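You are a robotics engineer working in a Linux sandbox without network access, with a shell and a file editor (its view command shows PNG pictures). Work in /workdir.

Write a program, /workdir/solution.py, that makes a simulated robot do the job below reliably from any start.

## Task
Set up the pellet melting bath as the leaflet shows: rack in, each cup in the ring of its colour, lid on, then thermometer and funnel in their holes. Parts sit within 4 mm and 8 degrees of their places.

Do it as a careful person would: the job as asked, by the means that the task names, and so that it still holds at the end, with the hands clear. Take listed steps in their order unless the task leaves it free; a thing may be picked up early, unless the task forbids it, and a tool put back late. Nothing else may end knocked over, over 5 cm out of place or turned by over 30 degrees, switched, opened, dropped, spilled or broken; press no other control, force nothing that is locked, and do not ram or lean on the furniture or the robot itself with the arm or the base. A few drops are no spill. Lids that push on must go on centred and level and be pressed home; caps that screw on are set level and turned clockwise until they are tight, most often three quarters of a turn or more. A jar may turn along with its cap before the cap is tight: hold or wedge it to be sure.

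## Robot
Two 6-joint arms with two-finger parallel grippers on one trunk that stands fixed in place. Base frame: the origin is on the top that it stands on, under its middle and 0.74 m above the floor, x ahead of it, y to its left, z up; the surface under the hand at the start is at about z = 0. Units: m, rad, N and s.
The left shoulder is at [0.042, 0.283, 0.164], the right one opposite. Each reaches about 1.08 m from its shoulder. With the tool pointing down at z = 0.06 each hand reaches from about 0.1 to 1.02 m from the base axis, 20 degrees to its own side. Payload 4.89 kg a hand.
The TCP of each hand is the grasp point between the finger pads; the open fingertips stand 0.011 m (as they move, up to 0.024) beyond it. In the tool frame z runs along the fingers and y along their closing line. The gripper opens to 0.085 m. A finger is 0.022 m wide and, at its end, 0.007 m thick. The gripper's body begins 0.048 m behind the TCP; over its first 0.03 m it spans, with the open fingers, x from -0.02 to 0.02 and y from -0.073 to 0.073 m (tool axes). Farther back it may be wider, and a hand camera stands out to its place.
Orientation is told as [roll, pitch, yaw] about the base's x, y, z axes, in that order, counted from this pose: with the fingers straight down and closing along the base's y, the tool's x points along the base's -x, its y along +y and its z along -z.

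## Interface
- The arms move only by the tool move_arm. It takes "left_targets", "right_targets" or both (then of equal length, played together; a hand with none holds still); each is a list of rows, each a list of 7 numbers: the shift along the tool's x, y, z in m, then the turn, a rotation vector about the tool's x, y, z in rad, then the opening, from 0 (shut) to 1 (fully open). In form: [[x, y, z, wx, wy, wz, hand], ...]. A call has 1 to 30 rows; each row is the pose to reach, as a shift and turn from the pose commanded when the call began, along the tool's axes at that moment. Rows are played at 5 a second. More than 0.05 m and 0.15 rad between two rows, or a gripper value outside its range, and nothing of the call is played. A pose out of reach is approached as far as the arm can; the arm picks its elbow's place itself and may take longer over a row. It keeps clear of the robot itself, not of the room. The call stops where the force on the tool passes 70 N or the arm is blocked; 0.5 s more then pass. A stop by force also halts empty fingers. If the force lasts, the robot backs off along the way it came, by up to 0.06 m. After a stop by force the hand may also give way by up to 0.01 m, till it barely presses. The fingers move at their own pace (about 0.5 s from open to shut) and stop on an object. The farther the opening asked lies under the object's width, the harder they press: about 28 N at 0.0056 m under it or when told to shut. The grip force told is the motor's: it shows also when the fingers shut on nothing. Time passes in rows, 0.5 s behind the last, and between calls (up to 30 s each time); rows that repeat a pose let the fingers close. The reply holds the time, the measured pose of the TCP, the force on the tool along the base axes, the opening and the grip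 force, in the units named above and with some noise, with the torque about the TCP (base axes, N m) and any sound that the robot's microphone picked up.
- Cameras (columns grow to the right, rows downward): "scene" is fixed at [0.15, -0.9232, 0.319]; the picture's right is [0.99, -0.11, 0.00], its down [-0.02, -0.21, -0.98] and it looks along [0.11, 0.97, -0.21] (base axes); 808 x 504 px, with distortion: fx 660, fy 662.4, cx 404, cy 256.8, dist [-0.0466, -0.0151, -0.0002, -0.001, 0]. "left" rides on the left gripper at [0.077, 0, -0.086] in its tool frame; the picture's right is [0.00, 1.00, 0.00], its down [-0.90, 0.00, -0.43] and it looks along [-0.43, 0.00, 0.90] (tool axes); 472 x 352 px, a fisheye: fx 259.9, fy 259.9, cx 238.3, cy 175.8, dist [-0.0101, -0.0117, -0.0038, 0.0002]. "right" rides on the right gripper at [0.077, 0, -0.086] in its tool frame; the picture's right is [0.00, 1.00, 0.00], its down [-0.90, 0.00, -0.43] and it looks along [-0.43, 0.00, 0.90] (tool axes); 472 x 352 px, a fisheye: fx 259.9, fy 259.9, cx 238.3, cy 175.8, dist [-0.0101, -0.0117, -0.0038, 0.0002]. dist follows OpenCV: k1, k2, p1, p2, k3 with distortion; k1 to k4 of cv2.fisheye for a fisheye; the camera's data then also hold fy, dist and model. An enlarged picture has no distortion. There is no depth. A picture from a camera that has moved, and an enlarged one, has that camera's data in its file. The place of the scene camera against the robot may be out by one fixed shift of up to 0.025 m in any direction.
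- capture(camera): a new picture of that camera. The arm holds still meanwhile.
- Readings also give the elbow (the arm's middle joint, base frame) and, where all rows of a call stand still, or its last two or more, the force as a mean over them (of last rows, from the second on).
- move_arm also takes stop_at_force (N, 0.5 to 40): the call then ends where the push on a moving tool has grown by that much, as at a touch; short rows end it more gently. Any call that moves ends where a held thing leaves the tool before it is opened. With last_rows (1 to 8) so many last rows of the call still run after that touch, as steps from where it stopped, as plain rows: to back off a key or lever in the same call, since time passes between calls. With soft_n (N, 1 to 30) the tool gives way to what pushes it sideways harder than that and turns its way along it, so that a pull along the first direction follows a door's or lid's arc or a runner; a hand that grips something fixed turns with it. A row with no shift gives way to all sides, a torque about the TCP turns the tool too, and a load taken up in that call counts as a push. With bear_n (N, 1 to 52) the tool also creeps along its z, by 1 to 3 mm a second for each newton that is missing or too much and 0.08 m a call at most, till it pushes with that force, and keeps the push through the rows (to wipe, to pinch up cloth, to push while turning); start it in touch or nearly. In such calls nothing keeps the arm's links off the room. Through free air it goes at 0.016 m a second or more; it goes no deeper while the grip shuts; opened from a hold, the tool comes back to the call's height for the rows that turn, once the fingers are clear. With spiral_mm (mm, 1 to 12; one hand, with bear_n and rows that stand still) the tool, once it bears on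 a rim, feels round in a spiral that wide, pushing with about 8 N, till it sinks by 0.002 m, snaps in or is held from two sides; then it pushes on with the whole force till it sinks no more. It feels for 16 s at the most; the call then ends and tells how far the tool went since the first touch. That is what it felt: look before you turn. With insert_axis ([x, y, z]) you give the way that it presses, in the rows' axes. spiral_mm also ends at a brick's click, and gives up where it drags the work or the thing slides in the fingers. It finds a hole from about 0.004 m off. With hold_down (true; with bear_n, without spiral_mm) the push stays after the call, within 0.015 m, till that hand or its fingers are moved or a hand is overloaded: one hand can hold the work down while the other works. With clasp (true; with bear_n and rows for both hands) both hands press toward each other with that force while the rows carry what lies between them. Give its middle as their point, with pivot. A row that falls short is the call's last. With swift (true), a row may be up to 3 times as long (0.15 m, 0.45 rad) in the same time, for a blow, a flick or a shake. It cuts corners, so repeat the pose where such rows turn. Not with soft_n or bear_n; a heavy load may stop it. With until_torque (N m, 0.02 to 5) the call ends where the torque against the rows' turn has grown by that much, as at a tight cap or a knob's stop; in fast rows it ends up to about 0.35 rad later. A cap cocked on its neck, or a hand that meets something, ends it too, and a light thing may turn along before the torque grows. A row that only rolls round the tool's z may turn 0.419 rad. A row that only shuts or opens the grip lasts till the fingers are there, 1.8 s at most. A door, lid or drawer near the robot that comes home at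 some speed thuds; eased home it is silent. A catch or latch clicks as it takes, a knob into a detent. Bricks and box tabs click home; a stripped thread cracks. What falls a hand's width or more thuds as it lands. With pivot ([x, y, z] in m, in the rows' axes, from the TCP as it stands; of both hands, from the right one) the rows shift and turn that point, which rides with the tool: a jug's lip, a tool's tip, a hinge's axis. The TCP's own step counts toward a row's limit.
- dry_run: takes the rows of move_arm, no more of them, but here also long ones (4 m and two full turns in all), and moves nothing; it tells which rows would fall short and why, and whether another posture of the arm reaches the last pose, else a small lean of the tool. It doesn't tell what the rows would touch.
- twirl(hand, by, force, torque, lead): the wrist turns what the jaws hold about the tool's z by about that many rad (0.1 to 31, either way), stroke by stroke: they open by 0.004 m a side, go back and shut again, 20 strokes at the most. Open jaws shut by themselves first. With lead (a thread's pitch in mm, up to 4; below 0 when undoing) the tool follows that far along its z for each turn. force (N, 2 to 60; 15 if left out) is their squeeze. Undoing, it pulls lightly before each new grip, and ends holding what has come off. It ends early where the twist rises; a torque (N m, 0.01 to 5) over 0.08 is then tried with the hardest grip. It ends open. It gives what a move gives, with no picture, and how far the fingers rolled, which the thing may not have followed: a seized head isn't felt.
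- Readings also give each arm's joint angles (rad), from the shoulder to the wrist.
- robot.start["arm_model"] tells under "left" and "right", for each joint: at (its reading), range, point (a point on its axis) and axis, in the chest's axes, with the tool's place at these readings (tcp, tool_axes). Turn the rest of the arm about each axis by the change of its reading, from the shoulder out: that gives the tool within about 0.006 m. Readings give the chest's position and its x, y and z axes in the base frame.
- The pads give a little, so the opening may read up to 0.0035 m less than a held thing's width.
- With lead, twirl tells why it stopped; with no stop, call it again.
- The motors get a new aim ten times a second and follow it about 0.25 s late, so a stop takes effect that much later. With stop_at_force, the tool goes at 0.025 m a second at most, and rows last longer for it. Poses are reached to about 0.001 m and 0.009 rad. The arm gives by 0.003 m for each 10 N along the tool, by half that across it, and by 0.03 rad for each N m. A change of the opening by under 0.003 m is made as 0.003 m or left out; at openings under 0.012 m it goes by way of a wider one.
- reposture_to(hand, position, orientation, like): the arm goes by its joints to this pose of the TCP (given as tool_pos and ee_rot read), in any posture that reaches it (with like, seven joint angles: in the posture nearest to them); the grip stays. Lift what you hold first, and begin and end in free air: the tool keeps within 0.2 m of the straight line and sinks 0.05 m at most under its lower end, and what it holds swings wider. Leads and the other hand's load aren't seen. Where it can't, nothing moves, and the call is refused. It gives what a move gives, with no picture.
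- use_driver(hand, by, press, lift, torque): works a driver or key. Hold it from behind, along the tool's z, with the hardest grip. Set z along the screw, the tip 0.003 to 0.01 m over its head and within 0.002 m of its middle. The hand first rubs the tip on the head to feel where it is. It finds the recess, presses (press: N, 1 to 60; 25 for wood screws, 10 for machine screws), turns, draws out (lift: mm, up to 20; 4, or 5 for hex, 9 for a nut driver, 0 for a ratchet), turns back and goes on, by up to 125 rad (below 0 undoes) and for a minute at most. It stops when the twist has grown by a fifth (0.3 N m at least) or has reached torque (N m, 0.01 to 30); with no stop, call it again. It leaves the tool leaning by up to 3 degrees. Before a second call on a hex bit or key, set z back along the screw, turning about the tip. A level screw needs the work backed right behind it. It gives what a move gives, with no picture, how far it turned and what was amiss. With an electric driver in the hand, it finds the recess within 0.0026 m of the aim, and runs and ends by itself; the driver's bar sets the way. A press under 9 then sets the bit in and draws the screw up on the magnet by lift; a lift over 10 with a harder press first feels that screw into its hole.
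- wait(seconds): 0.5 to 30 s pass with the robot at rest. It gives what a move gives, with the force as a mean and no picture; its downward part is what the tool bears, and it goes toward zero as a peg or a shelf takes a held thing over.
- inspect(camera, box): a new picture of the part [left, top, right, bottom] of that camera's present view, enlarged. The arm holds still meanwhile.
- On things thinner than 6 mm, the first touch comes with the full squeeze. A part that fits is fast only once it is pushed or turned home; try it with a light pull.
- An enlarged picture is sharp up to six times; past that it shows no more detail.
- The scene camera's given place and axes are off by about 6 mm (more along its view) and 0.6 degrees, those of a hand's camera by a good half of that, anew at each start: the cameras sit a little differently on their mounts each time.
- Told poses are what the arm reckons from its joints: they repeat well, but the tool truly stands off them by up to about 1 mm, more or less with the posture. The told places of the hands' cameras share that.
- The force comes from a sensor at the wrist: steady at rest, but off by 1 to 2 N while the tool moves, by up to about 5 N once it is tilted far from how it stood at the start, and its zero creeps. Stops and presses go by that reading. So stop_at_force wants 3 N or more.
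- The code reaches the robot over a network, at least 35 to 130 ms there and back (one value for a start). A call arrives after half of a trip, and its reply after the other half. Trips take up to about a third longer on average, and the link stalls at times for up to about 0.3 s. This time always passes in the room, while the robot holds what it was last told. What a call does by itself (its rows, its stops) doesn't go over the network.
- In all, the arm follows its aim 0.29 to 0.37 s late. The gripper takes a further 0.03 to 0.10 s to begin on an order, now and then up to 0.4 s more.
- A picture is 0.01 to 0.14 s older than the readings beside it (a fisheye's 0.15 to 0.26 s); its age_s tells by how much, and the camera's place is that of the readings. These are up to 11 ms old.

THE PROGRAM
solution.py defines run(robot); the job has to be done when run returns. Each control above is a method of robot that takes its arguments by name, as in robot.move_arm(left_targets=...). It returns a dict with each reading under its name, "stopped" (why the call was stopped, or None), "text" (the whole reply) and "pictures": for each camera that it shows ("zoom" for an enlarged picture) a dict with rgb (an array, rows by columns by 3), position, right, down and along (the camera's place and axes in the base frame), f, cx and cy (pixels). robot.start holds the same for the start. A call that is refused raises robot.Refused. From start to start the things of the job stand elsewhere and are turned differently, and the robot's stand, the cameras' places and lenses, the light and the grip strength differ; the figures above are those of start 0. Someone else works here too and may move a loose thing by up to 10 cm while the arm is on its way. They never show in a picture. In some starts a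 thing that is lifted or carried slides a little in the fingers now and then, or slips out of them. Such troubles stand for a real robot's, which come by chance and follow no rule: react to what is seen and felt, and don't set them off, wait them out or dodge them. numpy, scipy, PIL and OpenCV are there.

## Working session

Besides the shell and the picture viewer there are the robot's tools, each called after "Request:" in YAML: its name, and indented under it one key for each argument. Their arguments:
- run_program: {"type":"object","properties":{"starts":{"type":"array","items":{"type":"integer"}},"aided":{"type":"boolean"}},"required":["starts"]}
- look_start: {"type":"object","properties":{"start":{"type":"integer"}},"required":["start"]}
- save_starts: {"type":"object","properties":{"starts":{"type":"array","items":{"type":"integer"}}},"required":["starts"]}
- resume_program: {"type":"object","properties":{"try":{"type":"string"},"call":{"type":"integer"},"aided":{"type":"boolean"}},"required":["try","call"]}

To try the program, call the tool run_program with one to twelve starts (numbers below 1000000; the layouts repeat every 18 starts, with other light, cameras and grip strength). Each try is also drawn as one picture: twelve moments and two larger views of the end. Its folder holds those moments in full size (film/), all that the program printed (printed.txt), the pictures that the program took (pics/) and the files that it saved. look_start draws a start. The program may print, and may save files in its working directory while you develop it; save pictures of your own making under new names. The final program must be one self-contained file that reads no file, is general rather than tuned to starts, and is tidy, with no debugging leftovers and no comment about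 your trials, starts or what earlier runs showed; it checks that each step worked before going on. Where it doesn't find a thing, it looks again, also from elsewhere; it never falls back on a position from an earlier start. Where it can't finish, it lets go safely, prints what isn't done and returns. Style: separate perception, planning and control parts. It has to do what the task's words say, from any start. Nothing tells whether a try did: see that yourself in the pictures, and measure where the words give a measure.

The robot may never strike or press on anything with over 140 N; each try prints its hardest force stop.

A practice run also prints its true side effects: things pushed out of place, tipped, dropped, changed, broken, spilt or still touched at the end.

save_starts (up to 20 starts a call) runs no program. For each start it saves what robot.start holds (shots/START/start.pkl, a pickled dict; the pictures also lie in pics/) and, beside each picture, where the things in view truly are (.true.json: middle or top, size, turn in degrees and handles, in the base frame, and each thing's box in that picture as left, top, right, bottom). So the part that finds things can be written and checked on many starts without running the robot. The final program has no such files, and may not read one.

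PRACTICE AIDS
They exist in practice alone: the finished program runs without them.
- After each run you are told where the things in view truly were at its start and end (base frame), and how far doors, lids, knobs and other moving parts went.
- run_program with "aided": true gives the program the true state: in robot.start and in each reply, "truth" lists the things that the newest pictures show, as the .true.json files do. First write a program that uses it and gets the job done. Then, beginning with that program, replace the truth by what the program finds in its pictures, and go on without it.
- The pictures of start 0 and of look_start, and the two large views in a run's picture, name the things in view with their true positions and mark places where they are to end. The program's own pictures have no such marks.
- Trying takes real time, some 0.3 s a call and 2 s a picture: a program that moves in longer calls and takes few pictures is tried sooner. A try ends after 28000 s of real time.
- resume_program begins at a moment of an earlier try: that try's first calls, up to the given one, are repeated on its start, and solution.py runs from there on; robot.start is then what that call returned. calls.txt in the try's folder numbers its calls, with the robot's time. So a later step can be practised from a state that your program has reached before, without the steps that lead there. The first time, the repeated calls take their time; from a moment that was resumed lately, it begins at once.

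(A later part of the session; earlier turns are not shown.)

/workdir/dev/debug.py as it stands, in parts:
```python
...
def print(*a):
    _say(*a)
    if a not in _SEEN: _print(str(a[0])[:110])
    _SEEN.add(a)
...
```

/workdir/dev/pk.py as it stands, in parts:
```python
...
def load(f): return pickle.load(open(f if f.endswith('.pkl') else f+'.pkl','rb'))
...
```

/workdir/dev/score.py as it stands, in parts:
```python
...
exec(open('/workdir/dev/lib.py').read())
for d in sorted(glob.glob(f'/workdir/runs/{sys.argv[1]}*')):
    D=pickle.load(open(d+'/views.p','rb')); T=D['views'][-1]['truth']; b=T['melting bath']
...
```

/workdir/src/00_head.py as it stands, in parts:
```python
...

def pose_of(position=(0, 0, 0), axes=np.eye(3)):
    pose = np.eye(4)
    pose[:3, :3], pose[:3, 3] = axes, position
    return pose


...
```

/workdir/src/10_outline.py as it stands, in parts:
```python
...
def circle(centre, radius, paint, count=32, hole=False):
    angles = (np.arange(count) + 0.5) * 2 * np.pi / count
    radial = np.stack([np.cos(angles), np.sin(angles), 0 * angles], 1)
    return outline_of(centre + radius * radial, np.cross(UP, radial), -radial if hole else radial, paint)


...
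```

Request:
run_program:
  starts: [200,201,202,203,204,205,206,207,208,209,210,211]

```text
start 200: the program ran to its end; ended at 510 s after 329 calls; force stops 0; side effects: none; picture: runs/029_start200/film.png
truly, at the start (base frame, m): cup rack middle [0.393, 0.163, 0.039], turned 94.0 degrees; white pellet cup middle [0.242, -0.428, 0.039], turned 86.0 degrees; brown pellet cup middle [0.203, -0.176, 0.039], turned 43.0 degrees; yellow pellet cup middle [0.211, -0.254, 0.039], turned 103.0 degrees; black pellet cup middle [0.452, -0.165, 0.03], turned 97.0 degrees; bath lid middle [0.346, -0.35, 0.042], turned -90.0 degrees; dial thermometer middle [0.202, 0.224, 0.015], turned 170.0 degrees; filling funnel middle [0.238, 0.1, 0.068], turned -90.0 degrees; bath leaflet middle [0.599, -0.113, 0.133], turned -92.0 degrees; melting bath middle [0.346, -0.105, 0.033], turned -90.0 degrees; bath board middle [0.31, -0.105, 0.04], turned -90.0 degrees
truly, at the end (base frame, m): cup rack middle [0.346, -0.105, 0.05], turned -90.0 degrees; white pellet cup middle [0.319, -0.069, 0.046], turned 71.0 degrees; brown pellet cup middle [0.319, -0.141, 0.046], turned 43.0 degrees; yellow pellet cup middle [0.373, -0.069, 0.046], turned 164.0 degrees; black pellet cup middle [0.374, -0.142, 0.046], turned 97.0 degrees; bath lid middle [0.346, -0.105, 0.083], turned -90.0 degrees; dial thermometer middle [0.347, -0.03, 0.076], turned -90.0 degrees; filling funnel middle [0.346, -0.181, 0.082], turned -135.0 degrees; red-jointed horn segment middle [0.413, -0.531, 0.026], turned -109.0 degrees; red-jointed horn segment middle [0.324, -0.569, 0.027], turned -62.0 degrees
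Setback: the lid isn't where it should be
The bath is set up.

start 201: the program ran to its end; ended at 502 s after 316 calls; force stops 0; side effects: none; picture: runs/029_start201/film.png
truly, at the start (base frame, m): cup rack middle [0.35, 0.13, 0.043], turned -90.0 degrees; white pellet cup middle [0.233, -0.438, 0.039], turned 108.0 degrees; brown pellet cup middle [0.206, -0.022, 0.039], turned 81.0 degrees; yellow pellet cup middle [0.211, -0.097, 0.039], turned -117.0 degrees; black pellet cup middle [0.23, -0.305, 0.039], turned 53.0 degrees; bath lid middle [0.346, -0.35, 0.042], turned -90.0 degrees; dial thermometer middle [0.285, 0.247, 0.016], turned -66.0 degrees; filling funnel middle [0.238, 0.1, 0.068], turned -90.0 degrees; bath leaflet middle [0.534, -0.091, 0.133], turned -91.0 degrees; melting bath middle [0.346, -0.105, 0.033], turned -90.0 degrees; bath board middle [0.31, -0.105, 0.04], turned -90.0 degrees
truly, at the end (base frame, m): bath lid middle [0.346, -0.105, 0.083], turned -90.0 degrees; dial thermometer middle [0.345, -0.03, 0.076], turned -91.0 degrees; filling funnel middle [0.346, -0.181, 0.082], turned -136.0 degrees; red-jointed horn segment middle [0.413, -0.531, 0.026], turned -109.0 degrees; red-jointed horn segment middle [0.324, -0.569, 0.027], turned -62.0 degrees
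The bath is set up.

start 202: the program ran to its end; ended at 579 s after 371 calls; force stops 0; side effects: none; picture: runs/029_start202/film.png
truly, at the start (base frame, m): cup rack middle [0.324, 0.227, 0.039], turned -17.0 degrees; white pellet cup middle [0.175, -0.38, 0.039], turned 31.0 degrees; brown pellet cup middle [0.159, 0.003, 0.039], turned 89.0 degrees; yellow pellet cup middle [0.154, -0.251, 0.039], turned 16.0 degrees; black pellet cup middle [0.173, -0.314, 0.039], turned 44.0 degrees; bath lid middle [0.296, -0.35, 0.042], turned -90.0 degrees; dial thermometer middle [0.188, 0.195, 0.062], turned -90.0 degrees; filling funnel middle [0.188, 0.1, 0.068], turned -90.0 degrees; bath leaflet middle [0.5, -0.202, 0.133], turned -92.0 degrees; melting bath middle [0.296, -0.105, 0.033], turned -90.0 degrees; red-jointed horn segment middle [0.363, -0.531, 0.026], turned -109.0 degrees
truly, at the end (base frame, m): bath lid middle [0.296, -0.105, 0.083], turned -90.0 degrees; dial thermometer middle [0.296, -0.028, 0.076], turned -90.0 degrees; filling funnel middle [0.295, -0.18, 0.082], turned -135.0 degrees; bath leaflet middle [0.5, -0.202, 0.133], turned -92.0 degrees; red-jointed horn segment middle [0.363, -0.531, 0.026], turned -109.0 degrees
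Setback: the right arm didn't get through: stopped in row 12 (right hand): the held thing left the tool; the commanded pose is now the measured one
Setback: the right hand finds no clear way
The bath is set up.

start 203: the program ran to its end; ended at 547 s after 329 calls; force stops 0; side effects: none; picture: runs/029_start203/film.png
truly, at the start (base frame, m): cup rack middle [0.378, 0.182, 0.039], turned 49.0 degrees; white pellet cup middle [0.217, -0.4, 0.039], turned -85.0 degrees; brown pellet cup middle [0.234, -0.092, 0.039], turned -15.0 degrees; yellow pellet cup middle [0.223, -0.253, 0.039], turned 48.0 degrees; black pellet cup middle [0.235, -0.19, 0.039], turned -90.0 degrees; bath lid middle [0.346, -0.35, 0.042], turned -90.0 degrees; dial thermometer middle [0.208, 0.229, 0.015], turned -166.0 degrees; filling funnel middle [0.238, 0.1, 0.068], turned -90.0 degrees; bath leaflet middle [0.616, -0.154, 0.133], turned -91.0 degrees; melting bath middle [0.346, -0.105, 0.033], turned -90.0 degrees; bath board middle [0.31, -0.105, 0.04], turned -90.0 degrees; red-jointed horn segment middle [0.413, -0.531, 0.026], turned -109.0 degrees
truly, at the end (base frame, m): bath lid middle [0.346, -0.105, 0.083], turned -90.0 degrees; dial thermometer middle [0.345, -0.03, 0.076], turned -90.0 degrees; filling funnel middle [0.346, -0.181, 0.082], turned -135.0 degrees; red-jointed horn segment middle [0.413, -0.531, 0.026], turned -109.0 degrees; red-jointed horn segment middle [0.324, -0.569, 0.027], turned -62.0 degrees
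The bath is set up.

start 204: the program ran to its end; ended at 463 s after 297 calls; force stops 0; side effects: none; picture: runs/029_start204/film.png
truly, at the start (base frame, m): cup rack middle [0.35, 0.18, 0.043], turned -90.0 degrees; white pellet cup middle [0.204, -0.376, 0.039], turned 116.0 degrees; brown pellet cup middle [0.202, -0.002, 0.039], turned -102.0 degrees; yellow pellet cup middle [0.235, -0.215, 0.039], turned -90.0 degrees; black pellet cup middle [0.224, -0.109, 0.039], turned 103.0 degrees; bath lid middle [0.346, -0.3, 0.042], turned -90.0 degrees; dial thermometer middle [0.286, 0.311, 0.015], turned -59.0 degrees; filling funnel middle [0.238, 0.15, 0.068], turned -90.0 degrees; bath leaflet middle [0.545, -0.135, 0.133], turned -92.0 degrees; melting bath middle [0.346, -0.055, 0.033], turned -90.0 degrees; bath board middle [0.31, -0.055, 0.04], turned -90.0 degrees
truly, at the end (base frame, m): bath lid middle [0.346, -0.055, 0.083], turned -90.0 degrees; dial thermometer middle [0.345, 0.02, 0.076], turned -91.0 degrees; filling funnel middle [0.346, -0.13, 0.082], turned -105.0 degrees; red-jointed horn segment middle [0.413, -0.481, 0.026], turned -109.0 degrees; red-jointed horn segment middle [0.324, -0.519, 0.027], turned -62.0 degrees; bath leaflet middle [0.545, -0.135, 0.133], turned -92.0 degrees; red-jointed horn segment middle [0.415, -0.57, 0.027], turned -81.0 degrees
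The bath is set up.

start 205: the program ran to its end; ended at 607 s after 359 calls; force stops 0; side effects: none; picture: runs/029_start205/film.png
truly, at the start (base frame, m): cup rack middle [0.379, 0.019, 0.043], turned -54.0 degrees; white pellet cup middle [0.215, -0.389, 0.039], turned -36.0 degrees; brown pellet cup middle [0.215, -0.085, 0.039], turned -168.0 degrees; yellow pellet cup middle [0.219, -0.194, 0.039], turned -62.0 degrees; black pellet cup middle [0.159, -0.279, 0.019], turned 90.0 degrees; bath lid middle [0.346, -0.45, 0.042], turned -90.0 degrees; dial thermometer middle [0.199, 0.137, 0.015], turned 135.0 degrees; filling funnel middle [0.238, 0.0, 0.068], turned -90.0 degrees; red-jointed horn tip middle [0.333, -0.767, 0.036], turned -125.0 degrees; red-jointed horn segment middle [0.415, -0.72, 0.027], turned -81.0 degrees; red-jointed horn segment middle [0.325, -0.669, 0.027], turned -62.0 degrees; red-jointed horn segment middle [0.413, -0.63, 0.026], turned -109.0 degrees; red-jointed horn segment middle [0.411, -0.806, 0.026], turned -64.0 degrees; red-jointed horn segment middle [0.245, -0.696, 0.026], turned -104.0 degrees; red-jointed horn segment middle [0.245, -0.786, 0.027], turned -71.0 degrees; bath leaflet middle [0.591, -0.21, 0.133], turned -90.0 degrees
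truly, at the end (base frame, m): bath lid middle [0.347, -0.205, 0.083], turned -90.0 degrees; dial thermometer middle [0.346, -0.129, 0.076], turned -89.0 degrees; filling funnel middle [0.347, -0.281, 0.082], turned -135.0 degrees; bath leaflet middle [0.591, -0.21, 0.133], turned -90.0 degrees; melting bath middle [0.346, -0.205, 0.033], turned -90.0 degrees
The bath is set up.

start 206: the program ran to its end; ended at 525 s after 327 calls; force stops 0; side effects: none; picture: runs/029_start206/film.png
truly, at the start (base frame, m): cup rack middle [0.339, 0.114, 0.039], turned 0.0 degrees; white pellet cup middle [0.155, -0.337, 0.039], turned 6.0 degrees; brown pellet cup middle [0.162, 0.053, 0.039], turned -124.0 degrees; yellow pellet cup middle [0.19, -0.147, 0.039], turned 26.0 degrees; black pellet cup middle [0.18, -0.078, 0.039], turned 108.0 degrees; bath lid middle [0.296, -0.3, 0.042], turned -90.0 degrees; dial thermometer middle [0.201, 0.287, 0.017], turned 32.0 degrees; filling funnel middle [0.188, 0.15, 0.068], turned -90.0 degrees; bath leaflet middle [0.56, -0.024, 0.133], turned -91.0 degrees; melting bath middle [0.296, -0.055, 0.033], turned -90.0 degrees; bath board middle [0.26, -0.055, 0.04], turned -90.0 degrees
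truly, at the end (base frame, m): bath lid middle [0.296, -0.055, 0.083], turned -90.0 degrees; dial thermometer middle [0.295, 0.022, 0.076], turned -89.0 degrees; filling funnel middle [0.297, -0.13, 0.082], turned -104.0 degrees; red-jointed horn segment middle [0.363, -0.481, 0.026], turned -109.0 degrees; red-jointed horn segment middle [0.274, -0.519, 0.027], turned -62.0 degrees; red-jointed horn segment middle [0.365, -0.57, 0.027], turned -81.0 degrees
The bath is set up.

start 207: the program ran to its end; ended at 665 s after 360 calls; force stops 0; side effects: none; picture: runs/029_start207/film.png
truly, at the start (base frame, m): cup rack middle [0.376, 0.181, 0.043], turned 89.0 degrees; white pellet cup middle [0.231, -0.44, 0.039], turned -26.0 degrees; brown pellet cup middle [0.203, 0.022, 0.039], turned 50.0 degrees; yellow pellet cup middle [0.207, -0.088, 0.039], turned -178.0 degrees; black pellet cup middle [0.205, -0.193, 0.039], turned -79.0 degrees; bath lid middle [0.346, -0.35, 0.042], turned -90.0 degrees; dial thermometer middle [0.169, 0.293, 0.011], turned 169.0 degrees; filling funnel middle [0.238, 0.1, 0.068], turned -90.0 degrees; bath leaflet middle [0.603, -0.012, 0.133], turned -89.0 degrees; melting bath middle [0.346, -0.105, 0.033], turned -90.0 degrees; bath board middle [0.31, -0.105, 0.04], turned -90.0 degrees
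truly, at the end (base frame, m): bath lid middle [0.346, -0.105, 0.083], turned -90.0 degrees; dial thermometer middle [0.345, -0.028, 0.076], turned -90.0 degrees; filling funnel middle [0.345, -0.181, 0.082], turned -136.0 degrees; red-jointed horn segment middle [0.413, -0.53, 0.026], turned -109.0 degrees; red-jointed horn segment middle [0.325, -0.569, 0.027], turned -62.0 degrees
Setback: the right arm didn't get through: stopped in row 13 (right hand): the held thing left the tool; the commanded pose is now the measured one
The bath is set up.

start 208: the program ran to its end; ended at 471 s after 297 calls; force stops 0; side effects: none; picture: runs/029_start208/film.png
truly, at the start (base frame, m): cup rack middle [0.358, 0.206, 0.039], turned -107.0 degrees; white pellet cup middle [0.235, -0.34, 0.039], turned -90.0 degrees; brown pellet cup middle [0.237, -0.038, 0.039], turned 136.0 degrees; yellow pellet cup middle [0.235, -0.265, 0.039], turned -90.0 degrees; black pellet cup middle [0.235, -0.16, 0.039], turned -74.0 degrees; bath lid middle [0.346, -0.35, 0.042], turned -90.0 degrees; dial thermometer middle [0.205, 0.171, 0.047], turned 155.0 degrees; filling funnel middle [0.238, 0.1, 0.068], turned -90.0 degrees; bath leaflet middle [0.582, -0.099, 0.133], turned -93.0 degrees; melting bath middle [0.346, -0.105, 0.033], turned -90.0 degrees
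truly, at the end (base frame, m): bath lid middle [0.346, -0.106, 0.083], turned -90.0 degrees; dial thermometer middle [0.346, -0.03, 0.076], turned -90.0 degrees; filling funnel middle [0.346, -0.182, 0.082], turned -137.0 degrees; red-jointed horn segment middle [0.413, -0.531, 0.026], turned -109.0 degrees; red-jointed horn segment middle [0.324, -0.569, 0.027], turned -62.0 degrees
The bath is set up.

start 209: the program ran to its end; ended at 497 s after 318 calls; force stops 0; side effects: none; picture: runs/029_start209/film.png
truly, at the start (base frame, m): cup rack middle [0.35, 0.23, 0.043], turned -90.0 degrees; white pellet cup middle [0.237, 0.018, 0.039], turned 27.0 degrees; brown pellet cup middle [0.246, 0.139, 0.039], turned -107.0 degrees; yellow pellet cup middle [0.201, -0.081, 0.039], turned 91.0 degrees; black pellet cup middle [0.206, -0.313, 0.039], turned -40.0 degrees; bath lid middle [0.346, -0.25, 0.042], turned -90.0 degrees; dial thermometer middle [0.437, 0.241, 0.03], turned 151.0 degrees; filling funnel middle [0.238, 0.2, 0.068], turned -90.0 degrees; bath leaflet middle [0.556, -0.075, 0.133], turned -83.0 degrees; melting bath middle [0.346, -0.005, 0.033], turned -90.0 degrees; bath board middle [0.31, -0.005, 0.04], turned -90.0 degrees
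truly, at the end (base frame, m): bath lid middle [0.346, -0.005, 0.083], turned -90.0 degrees; dial thermometer middle [0.345, 0.071, 0.076], turned -90.0 degrees; filling funnel middle [0.346, -0.08, 0.082], turned -120.0 degrees; red-jointed horn segment middle [0.413, -0.43, 0.026], turned -109.0 degrees; red-jointed horn segment middle [0.325, -0.469, 0.027], turned -62.0 degrees; red-jointed horn segment middle [0.415, -0.52, 0.027], turned -81.0 degrees; red-jointed horn tip middle [0.333, -0.567, 0.036], turned -125.0 degrees; red-jointed horn segment middle [0.245, -0.496, 0.026], turned -104.0 degrees
The bath is set up.

start 210: the program ran to its end; ended at 579 s after 368 calls; force stops 0; side effects: none; picture: runs/029_start210/film.png
truly, at the start (base frame, m): cup rack middle [0.394, 0.092, 0.039], turned -172.0 degrees; white pellet cup middle [0.201, -0.062, 0.039], turned -6.0 degrees; brown pellet cup middle [0.219, 0.001, 0.039], turned 14.0 degrees; yellow pellet cup middle [0.208, -0.316, 0.039], turned 155.0 degrees; black pellet cup middle [0.458, -0.276, 0.03], turned -82.0 degrees; bath lid middle [0.346, -0.35, 0.042], turned -90.0 degrees; dial thermometer middle [0.213, 0.215, 0.015], turned -64.0 degrees; filling funnel middle [0.238, 0.1, 0.068], turned -90.0 degrees; bath leaflet middle [0.605, -0.09, 0.133], turned -90.0 degrees; melting bath middle [0.346, -0.105, 0.033], turned -90.0 degrees; red-jointed horn segment middle [0.413, -0.531, 0.026], turned -109.0 degrees; bath board middle [0.31, -0.105, 0.04], turned -90.0 degrees; red-jointed horn segment middle [0.324, -0.569, 0.027], turned -62.0 degrees
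truly, at the end (base frame, m): bath lid middle [0.346, -0.105, 0.083], turned -90.0 degrees; dial thermometer middle [0.346, -0.029, 0.076], turned -90.0 degrees; filling funnel middle [0.346, -0.181, 0.082], turned -135.0 degrees; red-jointed horn segment middle [0.413, -0.531, 0.026], turned -109.0 degrees; red-jointed horn segment middle [0.324, -0.569, 0.027], turned -62.0 degrees
Setback: the right arm didn't get through: stopped in row 9 (right hand): the held thing left the tool; the commanded pose is now the measured one
The bath is set up.

start 211: the program ran to its end; ended at 525 s after 322 calls; force stops 0; side effects: none; picture: runs/029_start211/film.png
truly, at the start (base frame, m): cup rack middle [0.393, 0.285, 0.039], turned 130.0 degrees; white pellet cup middle [0.219, -0.265, 0.039], turned -128.0 degrees; brown pellet cup middle [0.227, 0.138, 0.039], turned -25.0 degrees; yellow pellet cup middle [0.265, -0.186, 0.039], turned -73.0 degrees; black pellet cup middle [0.211, 0.034, 0.039], turned -25.0 degrees; bath lid middle [0.398, -0.272, 0.041], turned 105.0 degrees; dial thermometer middle [0.203, 0.288, 0.047], turned 145.0 degrees; filling funnel middle [0.238, 0.2, 0.068], turned -90.0 degrees; bath leaflet middle [0.608, 0.0, 0.133], turned -89.0 degrees; melting bath middle [0.346, -0.005, 0.033], turned -90.0 degrees; bath board middle [0.31, -0.005, 0.04], turned -90.0 degrees
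truly, at the end (base frame, m): bath lid middle [0.346, -0.006, 0.083], turned -90.0 degrees; dial thermometer middle [0.346, 0.069, 0.076], turned -90.0 degrees; filling funnel middle [0.346, -0.081, 0.082], turned -120.0 degrees; red-jointed horn segment middle [0.413, -0.431, 0.026], turned -109.0 degrees; red-jointed horn segment middle [0.324, -0.469, 0.027], turned -62.0 degrees; red-jointed horn segment middle [0.415, -0.52, 0.027], turned -81.0 degrees; red-jointed horn tip middle [0.333, -0.567, 0.036], turned -125.0 degrees; red-jointed horn segment middle [0.245, -0.496, 0.026], turned -104.0 degrees
The bath is set up.
```

```bash
cd /workdir && cat runs/029_start200/pics/009_right.json | head -c 900; echo; cat > dev/under_lid.py <<'E'
"""under_lid.py RUNPREFIX x,y ...: last enlarged/wide view of the filled rack of each try, with the true places drawn in"""
import sys,glob,json,os,numpy as np,cv2
RING={'yellow':(.027,.036),'black':(.027,-.036),'white':(-.027,.036),'brown':(-.027,-.036)}
def proj(c,P):
    d=np.atleast_2d(P)-c['position']; q=np.c_[d@c['right'],d@c['down'],d@c['along']]
    if 'fish' in str(c.get('model')):
        r=np.hypot(q[:,0],q[:,1]); t=np.arctan2(r,q[:,2]); k=c['dist']; t=t*(1+k[0]*t**2+k[1]*t**4+k[2]*t**6+k[3]*t**8)
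        xy=q[:,:2]/r[:,None]*t[:,None]
    else: xy=q[:,:2]/q[:,2:]
    return xy*[c['f'],c.get('fy',c['f'])]+[c['cx'],c['cy']]
tiles=[]
for d,xy in zip(sorted(glob.glob(f'/workdir/runs/{sys.argv[1]}*')),sys.argv[2:]):
    b=np.array([*map(float,xy.split(',')),0]); best=None
    for j in sorted(glob.glob(d+'/pics/*.json')):
        if 'zoom' in j or 'scene' in j: continue
        c=json.load(open(j)); im=cv2.imread(j[:-5]+'.png')
        if np.linalg.norm(np.array(c['position'])-b)>0.42: continue
        u=proj(c,b+(0,0,.078))[0]
        if not(15<u[0]<457 and 15<u[1]<337): continue
        p=im[int(u[1])-4:int(u[1])+5,int(u[0])-4:int(u[0])+5].reshape(-1,3).astype(float)
        if ((p[:,2]>1.8*p[:,1])&(p[:,2]>1.8*p[:,0])&(p[:,2]>60)).mean()>.3 and np.hypot(*(np.array(c['position'])-b)[:2])<.17: best=j,c,im,u
    j,c,im,u=best
    # rectify to the plane of the cups' rims, seen from above: +x up, +y left
    S=2.0; g=np.stack(np.meshgrid(np.arange(440),np.arange(320)),-1).reshape(-1,2)
    P=np.c_[b[0]+(160-g[:,1])/S/1000,b[1]+(220-g[:,0])/S/1000,np.full(len(g),.076)]
    m=proj(c,P).reshape(320,440,2).astype(np.float32); t=cv2.remap(im,m[...,0],m[...,1],cv2.INTER_CUBIC)
    for n,(x,y) in RING.items():
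        o=(int(220-y*1000*S),int(160-x*1000*S)); cv2.circle(t,o,int(23*S),(255,0,255),1,cv2.LINE_AA); cv2.putText(t,n[:2],(o[0]-8,o[1]+4),0,.45,(255,255,0),1)
    cv2.putText(t,os.path.basename(d)[4:]+' '+os.path.basename(j)[:-5],(4,14),0,.5,(0,255,255),1); tiles.append(t)
while len(tiles)%3: tiles.append(0*tiles[0])
cv2.imwrite('/workdir/dev/under_lid.png',np.vstack([np.hstack(tiles[i:i+3]) for i in range(0,len(tiles),3)]))
E
python dev/under_lid.py 029 .346,-.105 .346,-.105 .296,-.105 .346,-.105 .346,-.055 .346,-.205 .296,-.055 .346,-.105 .346,-.105 .346,-.005 .346,-.105 .346,-.005
```

```text
cat: runs/029_start200/pics/009_right.json: No such file or directory
```

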